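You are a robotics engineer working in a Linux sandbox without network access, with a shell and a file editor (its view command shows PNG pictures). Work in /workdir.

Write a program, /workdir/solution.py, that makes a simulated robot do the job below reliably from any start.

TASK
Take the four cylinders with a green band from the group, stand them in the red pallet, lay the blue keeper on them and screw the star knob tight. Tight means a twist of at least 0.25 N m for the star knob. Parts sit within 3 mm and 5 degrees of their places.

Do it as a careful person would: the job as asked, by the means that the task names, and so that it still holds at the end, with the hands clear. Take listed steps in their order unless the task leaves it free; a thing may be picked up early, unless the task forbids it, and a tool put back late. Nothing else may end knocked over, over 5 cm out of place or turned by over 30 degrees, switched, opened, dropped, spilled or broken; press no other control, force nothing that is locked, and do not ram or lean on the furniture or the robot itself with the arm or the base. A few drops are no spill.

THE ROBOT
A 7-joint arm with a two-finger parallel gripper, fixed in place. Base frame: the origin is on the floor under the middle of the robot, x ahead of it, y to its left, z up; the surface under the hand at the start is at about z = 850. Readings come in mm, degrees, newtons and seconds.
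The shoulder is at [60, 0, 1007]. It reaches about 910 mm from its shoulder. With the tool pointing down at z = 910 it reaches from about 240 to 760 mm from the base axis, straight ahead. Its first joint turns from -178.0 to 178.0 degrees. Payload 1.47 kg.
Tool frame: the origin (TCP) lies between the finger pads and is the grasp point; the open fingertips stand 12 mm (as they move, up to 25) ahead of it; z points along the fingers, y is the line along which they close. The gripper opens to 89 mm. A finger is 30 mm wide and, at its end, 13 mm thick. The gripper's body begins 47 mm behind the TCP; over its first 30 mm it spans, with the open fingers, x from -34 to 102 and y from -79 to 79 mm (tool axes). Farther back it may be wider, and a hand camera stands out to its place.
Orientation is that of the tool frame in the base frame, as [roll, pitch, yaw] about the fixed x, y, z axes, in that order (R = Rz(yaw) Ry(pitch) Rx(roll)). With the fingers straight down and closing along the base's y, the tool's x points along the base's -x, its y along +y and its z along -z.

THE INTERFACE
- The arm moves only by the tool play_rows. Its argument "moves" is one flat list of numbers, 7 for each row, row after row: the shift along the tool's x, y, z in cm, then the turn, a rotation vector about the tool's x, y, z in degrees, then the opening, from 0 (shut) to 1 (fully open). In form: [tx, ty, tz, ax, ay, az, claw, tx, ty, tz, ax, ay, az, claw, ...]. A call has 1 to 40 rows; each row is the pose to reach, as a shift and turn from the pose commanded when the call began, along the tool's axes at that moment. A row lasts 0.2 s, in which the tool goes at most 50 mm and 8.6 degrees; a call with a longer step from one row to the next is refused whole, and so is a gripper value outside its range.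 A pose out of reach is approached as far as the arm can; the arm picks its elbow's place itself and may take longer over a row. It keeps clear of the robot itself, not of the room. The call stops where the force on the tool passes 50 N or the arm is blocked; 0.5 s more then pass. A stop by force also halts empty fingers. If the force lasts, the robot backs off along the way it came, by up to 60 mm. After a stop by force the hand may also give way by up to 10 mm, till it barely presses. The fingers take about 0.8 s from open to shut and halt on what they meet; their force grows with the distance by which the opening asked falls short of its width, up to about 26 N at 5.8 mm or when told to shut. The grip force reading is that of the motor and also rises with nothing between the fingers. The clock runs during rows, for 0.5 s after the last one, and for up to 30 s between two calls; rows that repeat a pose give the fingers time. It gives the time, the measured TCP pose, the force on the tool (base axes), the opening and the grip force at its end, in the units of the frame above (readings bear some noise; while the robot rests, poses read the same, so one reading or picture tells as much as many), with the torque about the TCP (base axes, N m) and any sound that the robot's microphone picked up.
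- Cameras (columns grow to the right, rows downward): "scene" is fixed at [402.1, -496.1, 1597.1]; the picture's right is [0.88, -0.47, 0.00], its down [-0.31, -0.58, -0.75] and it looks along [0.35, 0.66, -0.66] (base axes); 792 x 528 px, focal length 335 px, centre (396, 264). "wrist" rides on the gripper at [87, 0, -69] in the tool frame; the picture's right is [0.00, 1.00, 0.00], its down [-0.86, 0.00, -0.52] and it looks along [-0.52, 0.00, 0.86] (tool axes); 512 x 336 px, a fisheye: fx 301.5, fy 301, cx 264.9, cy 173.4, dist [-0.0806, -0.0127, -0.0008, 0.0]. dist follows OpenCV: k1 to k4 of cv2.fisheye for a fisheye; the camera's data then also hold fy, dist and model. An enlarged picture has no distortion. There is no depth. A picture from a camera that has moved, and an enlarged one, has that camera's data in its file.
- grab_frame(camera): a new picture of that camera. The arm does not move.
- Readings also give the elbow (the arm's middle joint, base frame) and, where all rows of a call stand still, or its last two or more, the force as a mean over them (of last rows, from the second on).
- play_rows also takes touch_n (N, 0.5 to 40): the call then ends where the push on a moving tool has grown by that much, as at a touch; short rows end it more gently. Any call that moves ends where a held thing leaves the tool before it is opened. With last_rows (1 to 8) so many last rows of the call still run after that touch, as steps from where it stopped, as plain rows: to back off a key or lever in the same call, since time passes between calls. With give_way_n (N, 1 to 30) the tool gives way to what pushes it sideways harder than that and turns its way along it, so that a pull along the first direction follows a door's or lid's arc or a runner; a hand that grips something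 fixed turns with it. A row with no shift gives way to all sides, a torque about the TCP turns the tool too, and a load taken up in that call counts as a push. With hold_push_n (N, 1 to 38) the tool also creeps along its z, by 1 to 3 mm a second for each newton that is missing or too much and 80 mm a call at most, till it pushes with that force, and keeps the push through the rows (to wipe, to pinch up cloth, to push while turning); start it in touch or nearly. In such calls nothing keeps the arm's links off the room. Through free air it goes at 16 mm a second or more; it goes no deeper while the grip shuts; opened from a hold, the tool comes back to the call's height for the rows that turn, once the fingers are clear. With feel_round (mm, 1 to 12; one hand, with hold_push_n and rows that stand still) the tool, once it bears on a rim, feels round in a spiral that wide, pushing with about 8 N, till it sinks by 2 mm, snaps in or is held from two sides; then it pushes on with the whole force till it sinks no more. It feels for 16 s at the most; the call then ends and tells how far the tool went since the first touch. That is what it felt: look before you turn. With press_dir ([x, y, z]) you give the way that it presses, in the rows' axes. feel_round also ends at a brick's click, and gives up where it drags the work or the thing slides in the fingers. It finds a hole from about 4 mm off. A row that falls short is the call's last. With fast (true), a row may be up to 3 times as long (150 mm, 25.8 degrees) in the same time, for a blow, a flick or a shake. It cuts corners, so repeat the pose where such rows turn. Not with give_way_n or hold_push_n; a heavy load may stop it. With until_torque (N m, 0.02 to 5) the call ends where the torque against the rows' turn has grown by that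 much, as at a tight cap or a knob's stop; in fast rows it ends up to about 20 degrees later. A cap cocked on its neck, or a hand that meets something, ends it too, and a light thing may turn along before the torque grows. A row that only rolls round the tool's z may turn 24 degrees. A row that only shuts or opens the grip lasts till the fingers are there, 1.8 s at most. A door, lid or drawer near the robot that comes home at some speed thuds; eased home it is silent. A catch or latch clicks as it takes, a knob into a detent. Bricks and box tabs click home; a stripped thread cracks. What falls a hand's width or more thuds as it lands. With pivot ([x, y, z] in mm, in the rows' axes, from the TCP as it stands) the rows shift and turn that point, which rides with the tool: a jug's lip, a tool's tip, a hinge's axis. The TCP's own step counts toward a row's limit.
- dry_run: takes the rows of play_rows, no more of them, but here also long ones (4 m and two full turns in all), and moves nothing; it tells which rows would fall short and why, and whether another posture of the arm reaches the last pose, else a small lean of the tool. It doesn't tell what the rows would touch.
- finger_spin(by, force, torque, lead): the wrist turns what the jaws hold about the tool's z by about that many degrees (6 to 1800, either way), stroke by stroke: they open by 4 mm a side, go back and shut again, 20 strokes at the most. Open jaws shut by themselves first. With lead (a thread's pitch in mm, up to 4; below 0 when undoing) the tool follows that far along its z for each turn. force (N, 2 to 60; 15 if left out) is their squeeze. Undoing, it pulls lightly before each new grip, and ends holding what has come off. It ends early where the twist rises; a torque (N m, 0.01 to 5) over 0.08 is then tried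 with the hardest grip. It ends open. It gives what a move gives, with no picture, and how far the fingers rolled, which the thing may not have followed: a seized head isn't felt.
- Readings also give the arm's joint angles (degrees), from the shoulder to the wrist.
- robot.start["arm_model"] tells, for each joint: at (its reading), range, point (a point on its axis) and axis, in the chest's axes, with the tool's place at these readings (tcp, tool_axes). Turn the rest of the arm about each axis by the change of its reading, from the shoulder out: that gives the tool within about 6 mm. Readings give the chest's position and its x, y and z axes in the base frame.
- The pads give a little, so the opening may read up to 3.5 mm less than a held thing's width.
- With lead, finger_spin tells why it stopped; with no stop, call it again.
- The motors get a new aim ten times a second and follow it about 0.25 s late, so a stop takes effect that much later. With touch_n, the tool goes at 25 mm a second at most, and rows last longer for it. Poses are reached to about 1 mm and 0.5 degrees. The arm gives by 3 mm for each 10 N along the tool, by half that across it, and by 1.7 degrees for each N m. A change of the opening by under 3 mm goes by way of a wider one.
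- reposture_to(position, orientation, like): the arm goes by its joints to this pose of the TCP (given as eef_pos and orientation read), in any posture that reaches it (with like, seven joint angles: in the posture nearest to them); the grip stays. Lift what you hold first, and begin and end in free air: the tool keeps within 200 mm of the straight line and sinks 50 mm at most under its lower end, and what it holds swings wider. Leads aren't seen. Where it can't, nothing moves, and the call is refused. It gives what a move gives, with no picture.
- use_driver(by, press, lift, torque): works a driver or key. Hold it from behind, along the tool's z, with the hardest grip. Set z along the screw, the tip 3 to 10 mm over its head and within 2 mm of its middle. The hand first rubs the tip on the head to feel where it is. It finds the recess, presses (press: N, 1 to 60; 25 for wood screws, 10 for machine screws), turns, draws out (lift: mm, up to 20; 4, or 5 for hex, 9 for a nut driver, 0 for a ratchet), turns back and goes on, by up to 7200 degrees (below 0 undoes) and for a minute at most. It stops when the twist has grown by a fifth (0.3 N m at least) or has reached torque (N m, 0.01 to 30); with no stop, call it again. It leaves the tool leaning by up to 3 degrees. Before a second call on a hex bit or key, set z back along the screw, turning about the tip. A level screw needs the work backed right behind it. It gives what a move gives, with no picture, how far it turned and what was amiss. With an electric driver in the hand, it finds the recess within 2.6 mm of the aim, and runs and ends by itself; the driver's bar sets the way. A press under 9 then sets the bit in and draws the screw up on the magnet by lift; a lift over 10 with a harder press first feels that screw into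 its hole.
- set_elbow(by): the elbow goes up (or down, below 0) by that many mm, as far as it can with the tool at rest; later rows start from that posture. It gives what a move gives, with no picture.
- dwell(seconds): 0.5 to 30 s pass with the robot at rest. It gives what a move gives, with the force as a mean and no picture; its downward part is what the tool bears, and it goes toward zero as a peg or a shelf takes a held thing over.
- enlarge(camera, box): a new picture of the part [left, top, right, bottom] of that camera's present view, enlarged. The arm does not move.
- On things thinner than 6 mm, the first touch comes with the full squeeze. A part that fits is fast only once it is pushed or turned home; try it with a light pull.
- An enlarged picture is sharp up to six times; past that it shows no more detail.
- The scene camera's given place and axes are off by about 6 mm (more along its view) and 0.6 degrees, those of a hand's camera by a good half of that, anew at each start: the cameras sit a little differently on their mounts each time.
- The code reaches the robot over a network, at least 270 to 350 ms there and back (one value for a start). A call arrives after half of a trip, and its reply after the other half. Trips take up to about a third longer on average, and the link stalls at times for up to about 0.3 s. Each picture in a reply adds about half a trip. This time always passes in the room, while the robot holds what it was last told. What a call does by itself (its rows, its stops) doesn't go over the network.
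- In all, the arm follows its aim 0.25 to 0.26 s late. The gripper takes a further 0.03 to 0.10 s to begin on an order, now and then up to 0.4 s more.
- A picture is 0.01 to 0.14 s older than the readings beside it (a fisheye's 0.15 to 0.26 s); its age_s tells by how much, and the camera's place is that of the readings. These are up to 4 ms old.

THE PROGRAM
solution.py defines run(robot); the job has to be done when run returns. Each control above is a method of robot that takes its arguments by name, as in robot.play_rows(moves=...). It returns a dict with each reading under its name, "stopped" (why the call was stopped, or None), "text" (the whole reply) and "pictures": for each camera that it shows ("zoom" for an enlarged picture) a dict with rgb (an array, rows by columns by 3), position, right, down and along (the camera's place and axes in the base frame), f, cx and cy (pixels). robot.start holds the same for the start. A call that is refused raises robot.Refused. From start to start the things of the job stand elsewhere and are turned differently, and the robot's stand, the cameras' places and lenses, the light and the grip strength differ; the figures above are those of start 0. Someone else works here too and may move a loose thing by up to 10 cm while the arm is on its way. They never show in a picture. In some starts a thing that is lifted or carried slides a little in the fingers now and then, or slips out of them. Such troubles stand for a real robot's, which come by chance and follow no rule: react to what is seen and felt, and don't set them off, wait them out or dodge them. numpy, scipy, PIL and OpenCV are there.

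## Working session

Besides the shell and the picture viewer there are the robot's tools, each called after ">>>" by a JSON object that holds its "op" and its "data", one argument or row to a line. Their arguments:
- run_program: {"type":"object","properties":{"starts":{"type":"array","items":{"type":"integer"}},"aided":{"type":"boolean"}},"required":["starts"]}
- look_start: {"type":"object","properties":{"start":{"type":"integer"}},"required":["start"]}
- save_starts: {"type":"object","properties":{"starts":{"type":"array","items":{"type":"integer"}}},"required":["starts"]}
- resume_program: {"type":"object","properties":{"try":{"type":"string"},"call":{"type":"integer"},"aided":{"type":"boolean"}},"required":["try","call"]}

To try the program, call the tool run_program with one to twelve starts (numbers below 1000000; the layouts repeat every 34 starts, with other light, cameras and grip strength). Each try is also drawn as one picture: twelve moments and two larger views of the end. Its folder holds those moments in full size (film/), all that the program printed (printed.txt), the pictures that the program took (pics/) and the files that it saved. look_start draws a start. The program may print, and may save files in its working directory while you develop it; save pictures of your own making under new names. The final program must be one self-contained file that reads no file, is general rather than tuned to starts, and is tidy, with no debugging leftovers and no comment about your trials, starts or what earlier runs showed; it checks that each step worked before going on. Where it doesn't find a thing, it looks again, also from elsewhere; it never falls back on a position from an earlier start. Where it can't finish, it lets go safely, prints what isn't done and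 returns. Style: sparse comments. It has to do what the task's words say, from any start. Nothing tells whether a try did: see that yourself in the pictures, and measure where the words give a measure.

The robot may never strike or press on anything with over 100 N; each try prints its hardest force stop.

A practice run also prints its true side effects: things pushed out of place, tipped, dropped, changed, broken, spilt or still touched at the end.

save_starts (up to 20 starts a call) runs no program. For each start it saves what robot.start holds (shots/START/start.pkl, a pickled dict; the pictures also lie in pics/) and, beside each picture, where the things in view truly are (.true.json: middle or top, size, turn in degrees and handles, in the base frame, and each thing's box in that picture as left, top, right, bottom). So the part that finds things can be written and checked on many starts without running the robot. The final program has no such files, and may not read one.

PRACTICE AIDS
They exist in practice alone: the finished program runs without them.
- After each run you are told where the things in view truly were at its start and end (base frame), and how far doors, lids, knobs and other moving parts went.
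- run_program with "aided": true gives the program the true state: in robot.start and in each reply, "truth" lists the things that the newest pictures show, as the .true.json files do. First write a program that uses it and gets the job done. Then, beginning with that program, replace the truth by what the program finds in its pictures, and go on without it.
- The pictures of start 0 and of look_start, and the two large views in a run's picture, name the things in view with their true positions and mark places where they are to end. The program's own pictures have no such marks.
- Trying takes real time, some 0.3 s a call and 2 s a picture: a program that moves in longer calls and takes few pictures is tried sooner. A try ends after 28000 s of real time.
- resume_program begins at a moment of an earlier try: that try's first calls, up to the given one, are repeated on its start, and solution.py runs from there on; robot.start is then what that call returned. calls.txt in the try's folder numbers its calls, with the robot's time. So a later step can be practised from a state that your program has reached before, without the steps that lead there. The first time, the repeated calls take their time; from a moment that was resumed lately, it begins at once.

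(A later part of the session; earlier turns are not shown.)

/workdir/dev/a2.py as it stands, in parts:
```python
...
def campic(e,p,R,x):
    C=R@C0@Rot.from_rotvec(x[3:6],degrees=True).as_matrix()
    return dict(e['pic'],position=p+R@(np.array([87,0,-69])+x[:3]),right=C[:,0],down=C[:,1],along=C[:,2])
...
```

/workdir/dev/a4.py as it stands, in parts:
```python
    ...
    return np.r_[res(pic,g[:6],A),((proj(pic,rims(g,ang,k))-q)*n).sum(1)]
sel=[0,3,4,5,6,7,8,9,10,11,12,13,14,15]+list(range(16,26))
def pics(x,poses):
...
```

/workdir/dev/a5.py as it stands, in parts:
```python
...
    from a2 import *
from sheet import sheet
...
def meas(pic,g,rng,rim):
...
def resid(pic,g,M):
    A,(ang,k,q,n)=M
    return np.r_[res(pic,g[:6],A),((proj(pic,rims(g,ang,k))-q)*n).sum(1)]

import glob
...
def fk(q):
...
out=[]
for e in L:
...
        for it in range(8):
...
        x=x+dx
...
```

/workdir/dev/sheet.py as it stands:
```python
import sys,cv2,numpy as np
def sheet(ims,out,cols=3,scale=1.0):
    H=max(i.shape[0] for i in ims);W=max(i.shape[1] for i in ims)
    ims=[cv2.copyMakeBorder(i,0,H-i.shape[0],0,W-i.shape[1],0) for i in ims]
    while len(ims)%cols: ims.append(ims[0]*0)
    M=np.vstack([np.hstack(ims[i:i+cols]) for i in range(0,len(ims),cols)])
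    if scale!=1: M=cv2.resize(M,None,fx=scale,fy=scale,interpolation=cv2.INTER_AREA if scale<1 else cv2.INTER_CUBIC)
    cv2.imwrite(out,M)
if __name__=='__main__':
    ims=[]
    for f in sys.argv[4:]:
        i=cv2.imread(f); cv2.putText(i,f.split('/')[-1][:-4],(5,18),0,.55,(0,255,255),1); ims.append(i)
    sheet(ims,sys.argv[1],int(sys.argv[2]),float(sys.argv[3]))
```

>>> {"op": "run_program", "data": {
  "starts": [0],
  "aided": true
}}

```text
start 0: the program ran to its end; ended at 87 s after 75 calls; force stops 0; side effects: none; picture: runs/008_start0/film.png
truly, at the start (base frame, mm): transfer pallet middle [186.0, 324.0, 936.0], turned 77.0 degrees; banded cylinder middle [324.0, 483.0, 909.0], turned 151.0 degrees; banded cylinder middle [544.0, 306.0, 909.0], turned 142.0 degrees; banded cylinder middle [363.0, 696.0, 909.0], turned 90.0 degrees; banded cylinder middle [184.0, 575.0, 909.0], turned -93.0 degrees; keeper cross middle [403.0, 110.0, 874.0], turned -20.0 degrees; star knob middle [549.0, 103.0, 869.0], turned -30.0 degrees
truly, at the end (base frame, mm): transfer pallet middle [186.0, 324.0, 936.0], turned 77.0 degrees; banded cylinder middle [324.0, 483.0, 909.0], turned 151.0 degrees; banded cylinder middle [544.0, 306.0, 909.0], turned 142.0 degrees; banded cylinder middle [363.0, 696.0, 909.0], turned 90.0 degrees; banded cylinder middle [184.0, 575.0, 909.0], turned -93.0 degrees; keeper cross middle [403.0, 110.0, 874.0], turned -20.0 degrees; star knob middle [549.0, 103.0, 869.0], turned -30.0 degrees; black cylinder middle [490.0, 443.0, 909.0], turned 66.0 degrees; black cylinder middle [488.0, 517.0, 909.0], turned 29.0 degrees; black cylinder middle [484.0, 590.0, 909.0], turned -8.0 degrees; black cylinder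 middle [564.0, 443.0, 909.0], turned 103.0 degrees; keeper tray middle [436.0, 98.0, 857.0], turned -20.0 degrees; black cylinder middle [560.0, 517.0, 909.0], turned 140.0 degrees; black cylinder middle [484.0, 666.0, 909.0], turned -45.0 degrees
reposture_to t=2.7 p=[ 200.4  361.4 1080.6] o=[-179.9, 0.1, 68.7] F=[0.4, 1.3, 0.3] T=[-0.01, -0.03, 0.01] open=88.8 g=0.0 q=[64.6, -17.6, 3.4, 116.3, 1.2, 81.4, -1.0] stop=None []
```

```bash
cd /workdir; python3 - <<'E'
s=open('dev/a4.py').read()
head,rest=s.split("sel=[0,3")
open('dev/a5.py','w').write(head.replace("from a2 import *","import io,contextlib\nwith contextlib.redirect_stdout(io.StringIO()):\n    from a2 import *")+'''
import glob
L=pickle.load(open(sorted(glob.glob('runs/*/log.pkl'))[-1],'rb'));am=L.pop()
def fk(q):
    T=np.array(am['tcp']);Rr=np.array(am['tool_axes']).T
    for i in range(6,-1,-1):
        ax=np.array(am['axis'][i]);r=Rot.from_rotvec(ax/np.linalg.norm(ax)*(q[i]-am['at'][i]),degrees=True).as_matrix()
        T=am['point'][i]+r@(T-am['point'][i]);Rr=r@Rr
    return T+[0,0,1007],Rr
g=np.array([185.96,324.35,850,76.75,25.88,.88,44.92,24.57]);m=np.array([3.69,-1.74,-2.92,.44,-.16,.09])
out=[]
for e in L:
    x=np.zeros(6);R0=e['R']
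    cp=lambda x:campic(e,e['p']+x[:3],Rot.from_rotvec(x[3:],degrees=True).as_matrix()@R0,m)
    for rng in(8,5,4):
        M=meas(cp(x),g,rng,True);f=lambda x:resid(cp(x),g,M)
        r=f(x);J=np.array([(f(x+1e-3*d)-r)/1e-3 for d in np.eye(6)]).T;dx=np.zeros(6);sg=np.array([3,3,3,.04,.04,.1])
        for it in range(8):
            E=r+J@dx;s=max(1.5*np.median(abs(E)),.15);w=1/(1+(E/s/2)**2)/.5**2
            dx=np.linalg.solve(J.T@(J*w[:,None])+np.diag(sg**-2),-J.T@(w*r)-x/sg**2)
        x=x+dx
    t=e['p']+x[:3];cam=e['pic']['position']-R0@[87,0,-69]
    out.append(np.r_[t-e['cmd'],e['p']-t,fk(e['q'])[0]-t,cam-t])
    print(e['tag'].ljust(24),'true-cmd',out[-1][:3],'meas-true',out[-1][3:6],'fk-true',out[-1][6:9])
out=np.array(out);print(out.mean(0));print(out.std(0))
''')
E
python3 dev/a5.py
```

```text
[0. 0. 0.] n=1           true-cmd [ 0.1   0.46 -0.  ] meas-true [-0.7  -0.24  0.7 ] fk-true [ 0.18 -0.8  -0.26]
[0.5 0.  0. ] n=1        true-cmd [-0.38  0.47  0.  ] meas-true [-0.72 -0.25  0.7 ] fk-true [ 0.16 -0.81 -0.27]
[0.5 0.  0. ] n=1        true-cmd [0.44 0.89 0.03] meas-true [ 0.06  0.53 -0.53] fk-true [-0.34 -1.01 -0.21]
[0.5 0.  0. ] n=1        true-cmd [-0.04  0.95  0.01] meas-true [ 0.04  0.37 -0.51] fk-true [-0.36 -1.06 -0.2 ]
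[0.5 0.  0. ] n=1        true-cmd [0.87 1.35 1.07] meas-true [-0.77 -1.03  0.53] fk-true [-0.65 -0.43  0.23]
[0.5 0.  0. ] n=1        true-cmd [0.26 1.41 0.1 ] meas-true [-0.56 -0.19  0.5 ] fk-true [-0.48 -0.42 -0.02]
[0.5 0.  0. ] n=1        true-cmd [0.62 0.85 0.02] meas-true [-0.11 -0.43 -0.32] fk-true [-0.06 -0.36  0.08]
[-0.5  0.   0. ] n=1     true-cmd [1.13 0.9  0.03] meas-true [-0.13 -0.38 -0.33] fk-true [-0.08 -0.42  0.06]
[-0.5  0.   0. ] n=1     true-cmd [0.28 0.45 0.  ] meas-true [-0.58 -0.73 -0.4 ] fk-true [-0.55 -0.82 -0.19]
[-0.5  0.   0. ] n=1     true-cmd [-0.09  0.96 -0.04] meas-true [ 0.19 -0.94 -0.66] fk-true [-0.09 -0.56 -0.7 ]
[-0.5  0.   0. ] n=1     true-cmd [-0.07  0.03  0.06] meas-true [ 0.27 -1.11 -0.26] fk-true [-0.02 -0.62 -0.32]
[-0.5  0.   0. ] n=1     true-cmd [-0.5   0.46  0.03] meas-true [-1.19  0.16 -0.53] fk-true [-0.73 -0.4  -0.31]
[-0.5  0.   0. ] n=1     true-cmd [ 0.01  0.55 -0.08] meas-true [-1.11  0.07 -0.42] fk-true [-0.11 -0.74 -0.2 ]
[0.  0.5 0. ] n=1        true-cmd [ 0.    0.08 -0.06] meas-true [-1.1   0.04 -0.44] fk-true [-0.1  -0.77 -0.22]
[0.  0.5 0. ] n=1        true-cmd [-0.41  0.9   0.02] meas-true [ 0.62 -1.48 -0.12] fk-true [-0.41 -0.23 -0.05]
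[0.  0.5 0. ] n=1        true-cmd [-0.39  0.46  0.01] meas-true [ 0.6  -1.64 -0.21] fk-true [-0.43 -0.29 -0.04]
[0.  0.5 0. ] n=1        true-cmd [-0.03  0.77  0.03] meas-true [-0.67 -1.25 -0.93] fk-true [-0.56 -0.51 -0.67]
[ 0.  0. -2.] n=1        true-cmd [0.01 0.63 0.94] meas-true [-0.11 -0.41  0.26] fk-true [-0.57 -0.33 -0.19]
[ 0.  0. -2.] n=1        true-cmd [0.87 0.39 0.61] meas-true [-1.17 -0.47  0.29] fk-true [-0.23 -0.95 -0.36]
[ 0.  0. -2.] n=1        true-cmd [0.83 0.48 0.62] meas-true [-1.13 -0.66  0.58] fk-true [-0.75 -0.71 -0.22]
[ 0.  0. -2.] n=1        true-cmd [0.88 0.45 0.61] meas-true [-0.08 -0.93  0.79] fk-true [-0.55 -0.21  0.08]
[ 0.  0. 40.] n=1        true-cmd [ 1.8   1.88 -0.18] meas-true [-0.3  -0.86 -1.02] fk-true [-0.09 -0.93 -0.16]
[  0.   0. -40.] n=1     true-cmd [ 2.36 -0.39  2.68] meas-true [-1.46 -0.39  1.02] fk-true [-0.6  -0.57 -0.06]
[ 0.  0. 40.] n=1        true-cmd [ 1.49 -0.09  4.56] meas-true [-1.19 -1.39 -1.06] fk-true [-0.85 -0.98 -0.7 ]
[  0.   0. -40.] n=1     true-cmd [ 1.13 -0.78  3.5 ] meas-true [ 0.18  0.   -0.5 ] fk-true [-0.4  -0.47  0.28]
[ 0.  0. 40.] n=20       true-cmd [1.34 0.65 0.64] meas-true [ 0.26 -1.23  0.36] fk-true [-0.56 -0.61 -0.34]
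[  0.   0. -40.] n=20    true-cmd [0.46 0.92 0.1 ] meas-true [ 0.25 -0.9  -0.3 ] fk-true [-0.31 -0.48 -0.64]
[ 0.  0. 40.] n=20       true-cmd [0.46 0.67 0.24] meas-true [ 0.65 -0.55 -0.64] fk-true [-0.82 -0.7  -0.1 ]
[  0.   0. -40.] n=20    true-cmd [-0.06  0.33  0.66] meas-true [ 0.66 -0.91 -0.36] fk-true [-0.34 -0.81 -0.21]
[4.1 9.9 4. ] n=1        true-cmd [-0.27  0.97 -1.1 ] meas-true [-0.28 -2.11 -0.17] fk-true [-0.33 -0.26  0.17]
[-4.1 -9.9 -4. ] n=1     true-cmd [-0.32  0.47 -1.75] meas-true [-0.57 -1.25 -0.35] fk-true [ 0.03 -0.86 -0.28]
[-15.6  10.9   5.4] n=1  true-cmd [-1.35  0.49 -0.65] meas-true [-0.71 -0.83  0.49] fk-true [ 0.01 -1.01 -1.  ]
[ 15.6 -10.9  -5.4] n=1  true-cmd [ 0.5   0.02 -0.53] meas-true [-1.09 -0.4  -0.47] fk-true [-0.1  -0.83  0.02]
[-6.4  7.   4.4] n=1     true-cmd [0.89 1.53 0.31] meas-true [-0.65 -0.18  0.71] fk-true [-0.   -1.23 -0.32]
[ 6.4 -7.  -4.4] n=1     true-cmd [ 0.08  2.39 -0.16] meas-true [-0.27 -0.27  0.76] fk-true [-0.58 -0.63 -0.12]
[3.5 0.3 6.6] n=1        true-cmd [ 0.23  1.14 -0.92] meas-true [-0.35 -0.76  0.36] fk-true [-0.5  -0.41 -0.27]
[-3.5 -0.3 -6.6] n=1     true-cmd [ 0.24  0.09 -0.19] meas-true [ 0.27  0.13 -1.21] fk-true [-0.22 -0.75 -0.35]
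[ 0.36  0.65  0.3  -0.35 -0.62 -0.1  -0.33 -0.65 -0.22 -1.19 -1.91  0.43]
[0.71 0.59 1.13 0.59 0.58 0.59 0.27 0.26 0.27 0.53 0.51 0.64]
```

```bash
cd /workdir && ls . dev runs && cat dev/base0.py dev/base1.py && cat dev/e4.py
```

```text
.:
dev
mont.py
ov.py
pics
runs
shots
solution.py
start0

dev:
a1.py
a2.py
a3.py
a4.py
a5.py
base0.py
base1.py
cal0.pkl
e1.py
e2.py
e3.py
e4.py
e5.py
sheet.py

runs:
003_start0
004_start14
005_start0
006_start0
007_start0
008_start0
import pickle, time
import numpy as np, cv2
from scipy.spatial.transform import Rotation as Rot
np.set_printoptions(precision=2, suppress=True, linewidth=160)

def down(yaw, tilt=0.0):
    """yaw: heading of the tool's -x (where the camera looks); tilt leans the fingers that way."""
    return (Rot.from_euler('z', yaw, degrees=True) * Rot.from_euler('y', 180 - tilt, degrees=True)).as_matrix()

class Arm:
    def __init__(s, robot):
        s.r = robot; s.take(robot.start); s.claw = min(1, robot.start['opening']/88.8); s.log=[]
    def take(s, r):
        s.last = r
        s.p = np.array(r['eef_pos'], float)
        s.R = Rot.from_euler('xyz', r['orientation'], degrees=True).as_matrix()
        return r
    def rows(s, p, R, claw, step=45, ang=8):
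        d = s.R.T @ (np.array(p, float) - s.p)
        w = Rot.from_matrix(s.R.T @ R).as_rotvec(degrees=True)
        n = max(1, int(np.ceil(max(np.linalg.norm(d)/step, np.linalg.norm(w)/ang))))
        return [[*(d*k/n/10), *(w*k/n), claw] for k in range(1, n+1)]
    def go(s, p, R=None, claw=None, step=45, hold=1, **kw):
        if R is None: R = s.R
        if claw is not None: s.claw = claw
        rows = s.rows(p, R, s.claw, step)
        rows += [rows[-1]]*hold
        t=time.time()
        r = s.take(s.r.play_rows(moves=[float(v) for q in rows for v in q], **kw))
        e = Rot.from_matrix(R.T@s.R).as_rotvec(degrees=True)
        print('go', np.array(p), 'err', s.p-p, e, 'F', r['contact_force'], 'T', r['ft_torque'], 'open', r['opening'], r['gripper_force'], 'stop', r['stopped'], 't', r['time_s'], list(r.get('pictures',{})), 'q', r['joint angles'])
        return r
    def shot(s, cam='wrist', box=None, tag=''):
        r = s.r.grab_frame(camera=cam) if box is None else s.r.enlarge(camera=cam, box=[float(b) for b in box])
        pic = r['pictures'][cam if box is None else 'zoom']
        s.log.append(dict(pic=dict(pic), p=s.p.copy(), R=s.R.copy(), cam=cam, tag=tag, truth=r.get('truth'), opening=s.last['opening'], q=s.last['joint angles']))
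        return pic
    def save(s):
        pickle.dump(s.log, open('log.pkl','wb'))
def thing(robot, name):
    return [t for t in robot.start['truth'] if t['name']==name]

def proj(pic, P):
    d = np.atleast_2d(P) - pic['position']
    x, y, z = d@pic['right'], d@pic['down'], d@pic['along']
    if 'dist' in pic:
        r = np.hypot(x, y); t = np.arctan2(r, z); k = pic['dist']
        td = t*(1+k[0]*t**2+k[1]*t**4+k[2]*t**6+k[3]*t**8); s = td/np.maximum(r,1e-9)
        return np.c_[pic['cx']+pic['f']*x*s, pic['cy']+pic['fy']*y*s]
    return np.c_[pic['cx']+pic['f']*x/z, pic['cy']+pic['f']*y/z]
def wristcam(a):
    w = dict(a.r.start['pictures']['wrist']); R=a.R
    w.update(position=a.p+R@[87,0,-69], right=R@[0,1,0], down=R@[-.856,0,-.517], along=R@[-.517,0,.856])
    return w
def zoom(a, P, half, tag=''):
    w = wristcam(a); u,v = proj(w,P)[0]; h = half*301/np.linalg.norm(np.array(P)-w['position'])
    return a.shot('wrist',[max(0,u-h),max(0,v-h),min(512,u+h),min(336,v+h)],tag)
exec_dummy=None
class Arm2(Arm):
    def __init__(s, robot):
        super().__init__(robot); s.cp=s.p.copy(); s.cR=s.R.copy()
    def call(s, name, **kw):
        r = s.take(getattr(s.r,name)(**kw))
        extra = [l for l in r['text'].split('\n') if l.split(':')[0] not in ('time_s','eef_pos','orientation','contact_force','ft_torque','opening','gripper_force','joint angles','elbow','chest position','chest axes','mean force')]
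        print(f"{name} t={r['time_s']} p={s.p} o={r['orientation']} F={r.get('mean force',r['contact_force'])} T={r['ft_torque']} open={r['opening']} g={r['gripper_force']} q={r['joint angles']} stop={r['stopped']}", extra)
        return r
    def sync(s): s.cp=s.p.copy(); s.cR=s.R.copy()
    def go(s, p, R=None, claw=None, step=45, hold=2, **kw):
        if R is None: R = s.cR
        p=np.array(p,float)
        if claw is not None: s.claw = claw
        d = s.cR.T @ (p - s.cp); w = Rot.from_matrix(s.cR.T @ R).as_rotvec(degrees=True)
        n = max(1, int(np.ceil(max(np.linalg.norm(d)/step, np.linalg.norm(w)/8))))
        rows = [[*(d*k/n/10), *(w*k/n), s.claw] for k in range(1, n+1)]
        rows += [rows[-1]]*min(hold,40-len(rows))
        print('->',p,kw,end=' ')
        r = s.call('play_rows', moves=[float(v) for q in rows for v in q], **kw)
        if r['stopped'] or 'hold_push_n' in kw or np.linalg.norm(s.p-p)>4: s.sync()
        else:
            s.cp=p+.3*(s.p-p); s.cR=R@Rot.from_rotvec(.3*Rot.from_matrix(R.T@s.R).as_rotvec()).as_matrix()
        return r
    def repost(s,p,yaw,tilt=0):
        h=head(p); j7=(h+180-yaw+180)%360-180
        s.call('reposture_to',position=[float(v) for v in p], orientation=list(Rot.from_matrix(down(yaw,tilt)).as_euler('xyz',degrees=True)), like=[h,0,0,90,0,90,j7]); s.sync()
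def head(p): return float(np.degrees(np.arctan2(p[1],p[0]-60)))
def unit(a): return np.array([np.cos(np.radians(a)),np.sin(np.radians(a)),0])
def wrap(a,m=360): return (a+m/2)%m-m/2
def scene_zoom(a,P,half,tag=''):
    sc=a.r.start['pictures']['scene'] if 'scene' in a.r.start.get('pictures',{}) else a.r.grab_frame(camera='scene')['pictures']['scene']
    u,v=proj(sc,P)[0];h=half*sc['f']/((np.array(P)-sc['position'])@sc['along'])
    return a.shot('scene',[u-1.5*h,v-h,u+1.5*h,v+h],tag)
def run(robot):
    a = Arm2(robot)
    kt=thing(robot,'keeper cross')[0]; K = np.array(kt['centre'])
    nt=thing(robot,'star knob')[0]; N = np.array(nt['centre'])
    pt=thing(robot,'transfer pallet')[0]; P = np.array(pt['centre'])
    Cs = [np.array(t['centre']) for t in thing(robot,'banded cylinder')]
    Cs.sort(key=lambda c:-np.hypot(c[0]-60,c[1]))
    at=lambda p,z: np.array([p[0],p[1],z])
    dirs=[pt['yaw']+45+90*k for k in range(4)]
    for C in Cs:
        far=np.hypot(C[0]-60,C[1])>670
        tilt=-25 if far else 0
        yaw=head(C)+180
        a.repost(at(C-unit(head(C))*(40 if far else 0),1130),yaw,tilt)
        a.go(at(C,1010),down(yaw,tilt),claw=.8); zoom(a,at(C,930),70,'pre')
        a.go(at(C,953),step=20)
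        a.go(a.cp,claw=0,hold=4); a.shot(tag='grip')
        a.go(at(C,1010),step=30,hold=4); a.shot(tag='lift')
        a.go(at(C-unit(head(C))*(40 if far else 0),1130))
        d=min(dirs,key=lambda d:abs(wrap(d-head(P)-(180 if far else 0)))); dirs.remove(d)
        S=P+63.6*unit(d); yaw=d if far else d+180
        j=wrap(yaw-head(S)-180); yaw+=np.clip(j,-145,145)-j
        a.go(at(S,1150),down(yaw,tilt))
        a.go(at(S,1000),hold=4); a.shot(tag='over'); zoom(a,at(S,890),50,'over')
        a.go(at(S,986),hold=1)
        a.go(at(S,950),step=1.5,touch_n=4)
        a.call('dwell',seconds=.5)
        a.go(a.cp,claw=.75,hold=3)
        a.go(at(S,1130),claw=.75)
        a.go(a.cp,claw=1)
    yaw=head(K)+180
    a.repost(at(K,1100),yaw)
    a.go(at(K,960),down(yaw)); a.go(at(K,kt['foot_top_z'][1]+5),claw=.65,step=20)
    a.go(a.cp,claw=0,hold=4); a.shot(tag='grip')
    a.go(at(K,1100),hold=4); a.shot(tag='lift')
    yaw+=wrap(pt['yaw']-kt['yaw'],90)
    a.go(at(P,1110),down(yaw)); a.shot(tag='over')
    a.go(at(P,1072),hold=3); a.shot(tag='over'); scene_zoom(a,at(P,1020),90)
    a.go(at(P,1012),step=1.5,touch_n=4); a.call('dwell',seconds=.5)
    a.go(at(P,1000),step=1,touch_n=4); a.call('dwell',seconds=.5); scene_zoom(a,at(P,1000),90)
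    a.go(a.cp,claw=.65,hold=3); a.go(at(P,1100),claw=.65); zoom(a,at(P,1000),100,'keeper on')
    yaw=head(N)+180; yaw+=wrap(nt['yaw']-yaw,60)
    a.repost(at(N,1100),yaw)
    a.go(at(N,950),down(yaw),claw=.7); zoom(a,at(N,880),35,'knob'); a.go(at(N,nt['foot_top_z'][1]+3),step=20)
    a.go(a.cp,claw=0,hold=4); a.shot(tag='grip')
    a.go(at(N,1100),hold=4); a.shot(tag='lift')
    a.go(at(P,1100),down(head(P)+180+60)); a.shot(tag='over')
    a.go(at(P,1062),hold=3); a.shot(tag='over'); zoom(a,at(P,1035),35,'over');scene_zoom(a,at(P,1020),60)
    a.save()
```

```bash
cd /workdir && cat dev/a4.py && cat dev/a5.py && cat ov.py && cat dev/sheet.py
```

```text
from a2 import *
from sheet import sheet
def edge(a,q,n,rng,mode):
    s=np.arange(-rng,rng+.1,.5);Q=q[:,None]+s[None,:,None]*n[:,None]
    v=np.stack([map_coordinates(a[...,c],[Q[...,1]-.5,Q[...,0]-.5],order=1) for c in range(3)],-1)
    gr=v[:,2:]-v[:,:-2]
    if mode=='red':
        r=v[...,0]/v.sum(2); sc=-(r[:,2:]-r[:,:-2]); k=sc[:,4:-4].argmax(1)+4
        g=np.linalg.norm(gr,axis=2); idx=np.arange(g.shape[1])[None]
        g=g*(abs(idx-k[:,None])<=4); ok=sc.max(1)>.03
    else: g=np.maximum(gr[...,0],0); ok=g.max(1)>12
    k=np.clip(g.argmax(1),2,g.shape[1]-3);I=k[:,None]+np.arange(-2,3);w=np.take_along_axis(g,I,1)+1e-6
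    o=(w*s[I+1]).sum(1)/w.sum(1);return q+o[:,None]*n,ok
def rims(g,ang,k):
    x,y,z,yaw,H,c,sp,rr=g
    c0=np.array([[1,1],[-1,1],[-1,-1],[1,-1]])[k]*sp
    W=c0@Rot.from_euler('z',yaw,degrees=True).as_matrix()[:2,:2].T+[x,y]+rr*np.c_[np.cos(ang),np.sin(ang)]
    return np.c_[W,np.full(len(W),z+H)]
def meas(pic,g,rng,rim):
    a=pic['rgb'].astype(np.float32)
    uv=proj(pic,verts(g[:6]));hv=ConvexHull(uv).vertices;out=[]
    for i,j in zip(hv,np.roll(hv,-1)):
        d=uv[j]-uv[i];l=np.linalg.norm(d)
        if l<40 or i%6<3 or j%6<3:continue
        n=np.array([d[1],-d[0]])/l;t=np.linspace(.06,.94,20)
        q,ok=edge(a,uv[i]+t[:,None]*d,np.tile(n,(20,1)),rng,'red')
        out+=[(i,j,*u) for u in q[ok]]
    ang=np.tile(np.linspace(0,2*np.pi,36,endpoint=False),4);k=np.repeat(range(4),36)
    W=rims(g,ang,k);v=pic['position']-W;v/=np.linalg.norm(v,axis=1)[:,None]
    near=(v[:,0]*np.cos(ang)+v[:,1]*np.sin(ang))>.3*v[:,2]
    u=proj(pic,W);t=proj(pic,rims(g,ang+.01,k))-u;t/=np.linalg.norm(t,axis=1)[:,None];n=np.c_[-t[:,1],t[:,0]]
    n*=np.sign(((u-proj(pic,rims(np.r_[g[:7],0],ang,k)))*n).sum(1))[:,None];q,ok=edge(a,u,n,max(rng,3),'dark');ok&=near&rim
    return np.array(out),(ang[ok],k[ok],q[ok],n[ok])
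def resid(pic,g,M):
    A,(ang,k,q,n)=M
    return np.r_[res(pic,g[:6],A),((proj(pic,rims(g,ang,k))-q)*n).sum(1)]
sel=[0,3,4,5,6,7,8,9,10,11,12,13,14,15]+list(range(16,26))
def pics(x,poses):
    out=[]
    for i,k in enumerate(sel):
        d=x[15+6*i:21+6*i];p,R=poses[k]
        c=campic(L[k],p+d[:3],Rot.from_rotvec(d[3:],degrees=True).as_matrix()@R,x);c['f']=c['f']*(1+x[14]/100);out.append(c)
    return out
poses=[(c[0],e['R']) for c,e in zip(cmd,L)]
x=np.r_[[0,0,0,0,0,0,186,324,850,77,27,1.5,44.5,26,0],np.zeros(6*len(sel))];x0=x.copy();x[:4]=[4.7,-2.5,-3.5,.3]
sg=np.r_[[4,4,4,.4,.4,.4,9,9,.01,9,9,.5,3,3,float(sys.argv[1])],np.tile([1,1,1,.07,.07,.07],len(sel))]
for rng in(8,6,5,5,5):
    Ms=[meas(c,x[6:14],rng,True) for c in pics(x,poses)]
    f=lambda x:np.concatenate([resid(c,x[6:14],M) for c,M in zip(pics(x,poses),Ms)])
    r=f(x);J=np.array([(f(x+1e-3*d)-r)/1e-3 for d in np.eye(len(x))]).T;dx=np.zeros(len(x))
    for it in range(8):
        e=r+J@dx;s=max(1.5*np.median(abs(e)),.15);w=1/(1+(e/s/2)**2)/.5**2
        dx=np.linalg.solve(J.T@(J*w[:,None])+np.diag(sg**-2),-J.T@(w*r)-(x-x0)/sg**2)
    x=x+dx;print(x[:15],s)
for i,k in enumerate(sel):
    d=x[15+6*i:21+6*i]
    print(L[k]['tag'].ljust(18),d,'true-meas',poses[k][0]+d[:3]-L[k]['p'], 'cam',L[k]['R'].T@(pics(x,poses)[i]['position']-L[k]['pic']['position']))
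ims=[]
for c in pics(x,poses)[-9:]:
    im=cv2.resize(c['rgb'][...,::-1],None,fx=1,fy=1)
    uv=proj(c,verts(x[6:12]))-.5
    cv2.polylines(im,[(cv2.convexHull(uv.astype(np.float32))*16).astype(np.int32)],True,(0,255,0),1,cv2.LINE_AA,4)
    for k in range(4):
        uv=proj(c,rims(x[6:14],np.linspace(0,6.28,20),np.full(20,k)))-.5
        for u in uv: cv2.circle(im,tuple(int(v*16) for v in u),8,(0,255,255),-1,cv2.LINE_AA,4)
    for z in(975,1022):
        u=proj(c,[x[6],x[7],z])[0];cv2.circle(im,tuple(int(v) for v in u),2,(0,255,255),-1)
    ims.append(im)
sheet(ims,'pics/a.png',3)
pickle.dump((x,pics(x,poses)),open('dev/cal0.pkl','wb'))
import io,contextlib
with contextlib.redirect_stdout(io.StringIO()):
    from a2 import *
from sheet import sheet
def edge(a,q,n,rng,mode):
    s=np.arange(-rng,rng+.1,.5);Q=q[:,None]+s[None,:,None]*n[:,None]
    v=np.stack([map_coordinates(a[...,c],[Q[...,1]-.5,Q[...,0]-.5],order=1) for c in range(3)],-1)
    gr=v[:,2:]-v[:,:-2]
    if mode=='red':
        r=v[...,0]/v.sum(2); sc=-(r[:,2:]-r[:,:-2]); k=sc[:,4:-4].argmax(1)+4
        g=np.linalg.norm(gr,axis=2); idx=np.arange(g.shape[1])[None]
        g=g*(abs(idx-k[:,None])<=4); ok=sc.max(1)>.03
    else: g=np.maximum(gr[...,0],0); ok=g.max(1)>12
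    k=np.clip(g.argmax(1),2,g.shape[1]-3);I=k[:,None]+np.arange(-2,3);w=np.take_along_axis(g,I,1)+1e-6
    o=(w*s[I+1]).sum(1)/w.sum(1);return q+o[:,None]*n,ok
def rims(g,ang,k):
    x,y,z,yaw,H,c,sp,rr=g
    c0=np.array([[1,1],[-1,1],[-1,-1],[1,-1]])[k]*sp
    W=c0@Rot.from_euler('z',yaw,degrees=True).as_matrix()[:2,:2].T+[x,y]+rr*np.c_[np.cos(ang),np.sin(ang)]
    return np.c_[W,np.full(len(W),z+H)]
def meas(pic,g,rng,rim):
    a=pic['rgb'].astype(np.float32)
    uv=proj(pic,verts(g[:6]));hv=ConvexHull(uv).vertices;out=[]
    for i,j in zip(hv,np.roll(hv,-1)):
        d=uv[j]-uv[i];l=np.linalg.norm(d)
        if l<40 or i%6<3 or j%6<3:continue
        n=np.array([d[1],-d[0]])/l;t=np.linspace(.06,.94,20)
        q,ok=edge(a,uv[i]+t[:,None]*d,np.tile(n,(20,1)),rng,'red')
        out+=[(i,j,*u) for u in q[ok]]
    ang=np.tile(np.linspace(0,2*np.pi,36,endpoint=False),4);k=np.repeat(range(4),36)
    W=rims(g,ang,k);v=pic['position']-W;v/=np.linalg.norm(v,axis=1)[:,None]
    near=(v[:,0]*np.cos(ang)+v[:,1]*np.sin(ang))>.3*v[:,2]
    u=proj(pic,W);t=proj(pic,rims(g,ang+.01,k))-u;t/=np.linalg.norm(t,axis=1)[:,None];n=np.c_[-t[:,1],t[:,0]]
    n*=np.sign(((u-proj(pic,rims(np.r_[g[:7],0],ang,k)))*n).sum(1))[:,None];q,ok=edge(a,u,n,max(rng,3),'dark');ok&=near&rim
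    return np.array(out),(ang[ok],k[ok],q[ok],n[ok])
def resid(pic,g,M):
    A,(ang,k,q,n)=M
    return np.r_[res(pic,g[:6],A),((proj(pic,rims(g,ang,k))-q)*n).sum(1)]

import glob
L=pickle.load(open(sorted(glob.glob('runs/*/log.pkl'))[-1],'rb'));am=L.pop()
def fk(q):
    T=np.array(am['tcp']);Rr=np.array(am['tool_axes']).T
    for i in range(6,-1,-1):
        ax=np.array(am['axis'][i]);r=Rot.from_rotvec(ax/np.linalg.norm(ax)*(q[i]-am['at'][i]),degrees=True).as_matrix()
        T=am['point'][i]+r@(T-am['point'][i]);Rr=r@Rr
    return T+[0,0,1007],Rr
g=np.array([185.96,324.35,850,76.75,25.88,.88,44.92,24.57]);m=np.array([3.69,-1.74,-2.92,.44,-.16,.09])
out=[]
for e in L:
    x=np.zeros(6);R0=e['R']
    cp=lambda x:campic(e,e['p']+x[:3],Rot.from_rotvec(x[3:],degrees=True).as_matrix()@R0,m)
    for rng in(8,5,4):
        M=meas(cp(x),g,rng,True);f=lambda x:resid(cp(x),g,M)
        r=f(x);J=np.array([(f(x+1e-3*d)-r)/1e-3 for d in np.eye(6)]).T;dx=np.zeros(6);sg=np.array([3,3,3,.04,.04,.1])
        for it in range(8):
            E=r+J@dx;s=max(1.5*np.median(abs(E)),.15);w=1/(1+(E/s/2)**2)/.5**2
            dx=np.linalg.solve(J.T@(J*w[:,None])+np.diag(sg**-2),-J.T@(w*r)-x/sg**2)
        x=x+dx
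    t=e['p']+x[:3];cam=e['pic']['position']-R0@[87,0,-69]
    out.append(np.r_[t-e['cmd'],e['p']-t,fk(e['q'])[0]-t,cam-t])
    print(e['tag'].ljust(24),'true-cmd',out[-1][:3],'meas-true',out[-1][3:6],'fk-true',out[-1][6:9])
out=np.array(out);print(out.mean(0));print(out.std(0))
import pickle, json, numpy as np
for s in range(34):
    d=pickle.load(open(f'shots/{s}/start.pkl','rb'))
    if s==0:
        for k,v in d.items():
            if k!='pictures': print(k,v)
        print({k:{a:(b if a!='rgb' else b.shape) for a,b in v.items()} for k,v in d['pictures'].items()})
    T={}
    for c in ('scene','wrist'):
        for t in json.load(open(f'shots/{s}/pics/000_{c}.true.json'))['things']:
            T[(t['name'],tuple(t['centre']))]=t
    print(s,d['eef_pos'],d['orientation'],d['pictures']['scene']['position'], round(d['pictures']['scene']['f']))
    for k,t in T.items(): print('   ',t['name'],t['centre'],t['size'],t['yaw'],t['foot_top_z'], round(np.hypot(*t['centre'][:2])))
import sys,cv2,numpy as np
def sheet(ims,out,cols=3,scale=1.0):
    H=max(i.shape[0] for i in ims);W=max(i.shape[1] for i in ims)
    ims=[cv2.copyMakeBorder(i,0,H-i.shape[0],0,W-i.shape[1],0) for i in ims]
    while len(ims)%cols: ims.append(ims[0]*0)
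    M=np.vstack([np.hstack(ims[i:i+cols]) for i in range(0,len(ims),cols)])
    if scale!=1: M=cv2.resize(M,None,fx=scale,fy=scale,interpolation=cv2.INTER_AREA if scale<1 else cv2.INTER_CUBIC)
    cv2.imwrite(out,M)
if __name__=='__main__':
    ims=[]
    for f in sys.argv[4:]:
        i=cv2.imread(f); cv2.putText(i,f.split('/')[-1][:-4],(5,18),0,.55,(0,255,255),1); ims.append(i)
    sheet(ims,sys.argv[1],int(sys.argv[2]),float(sys.argv[3]))
```

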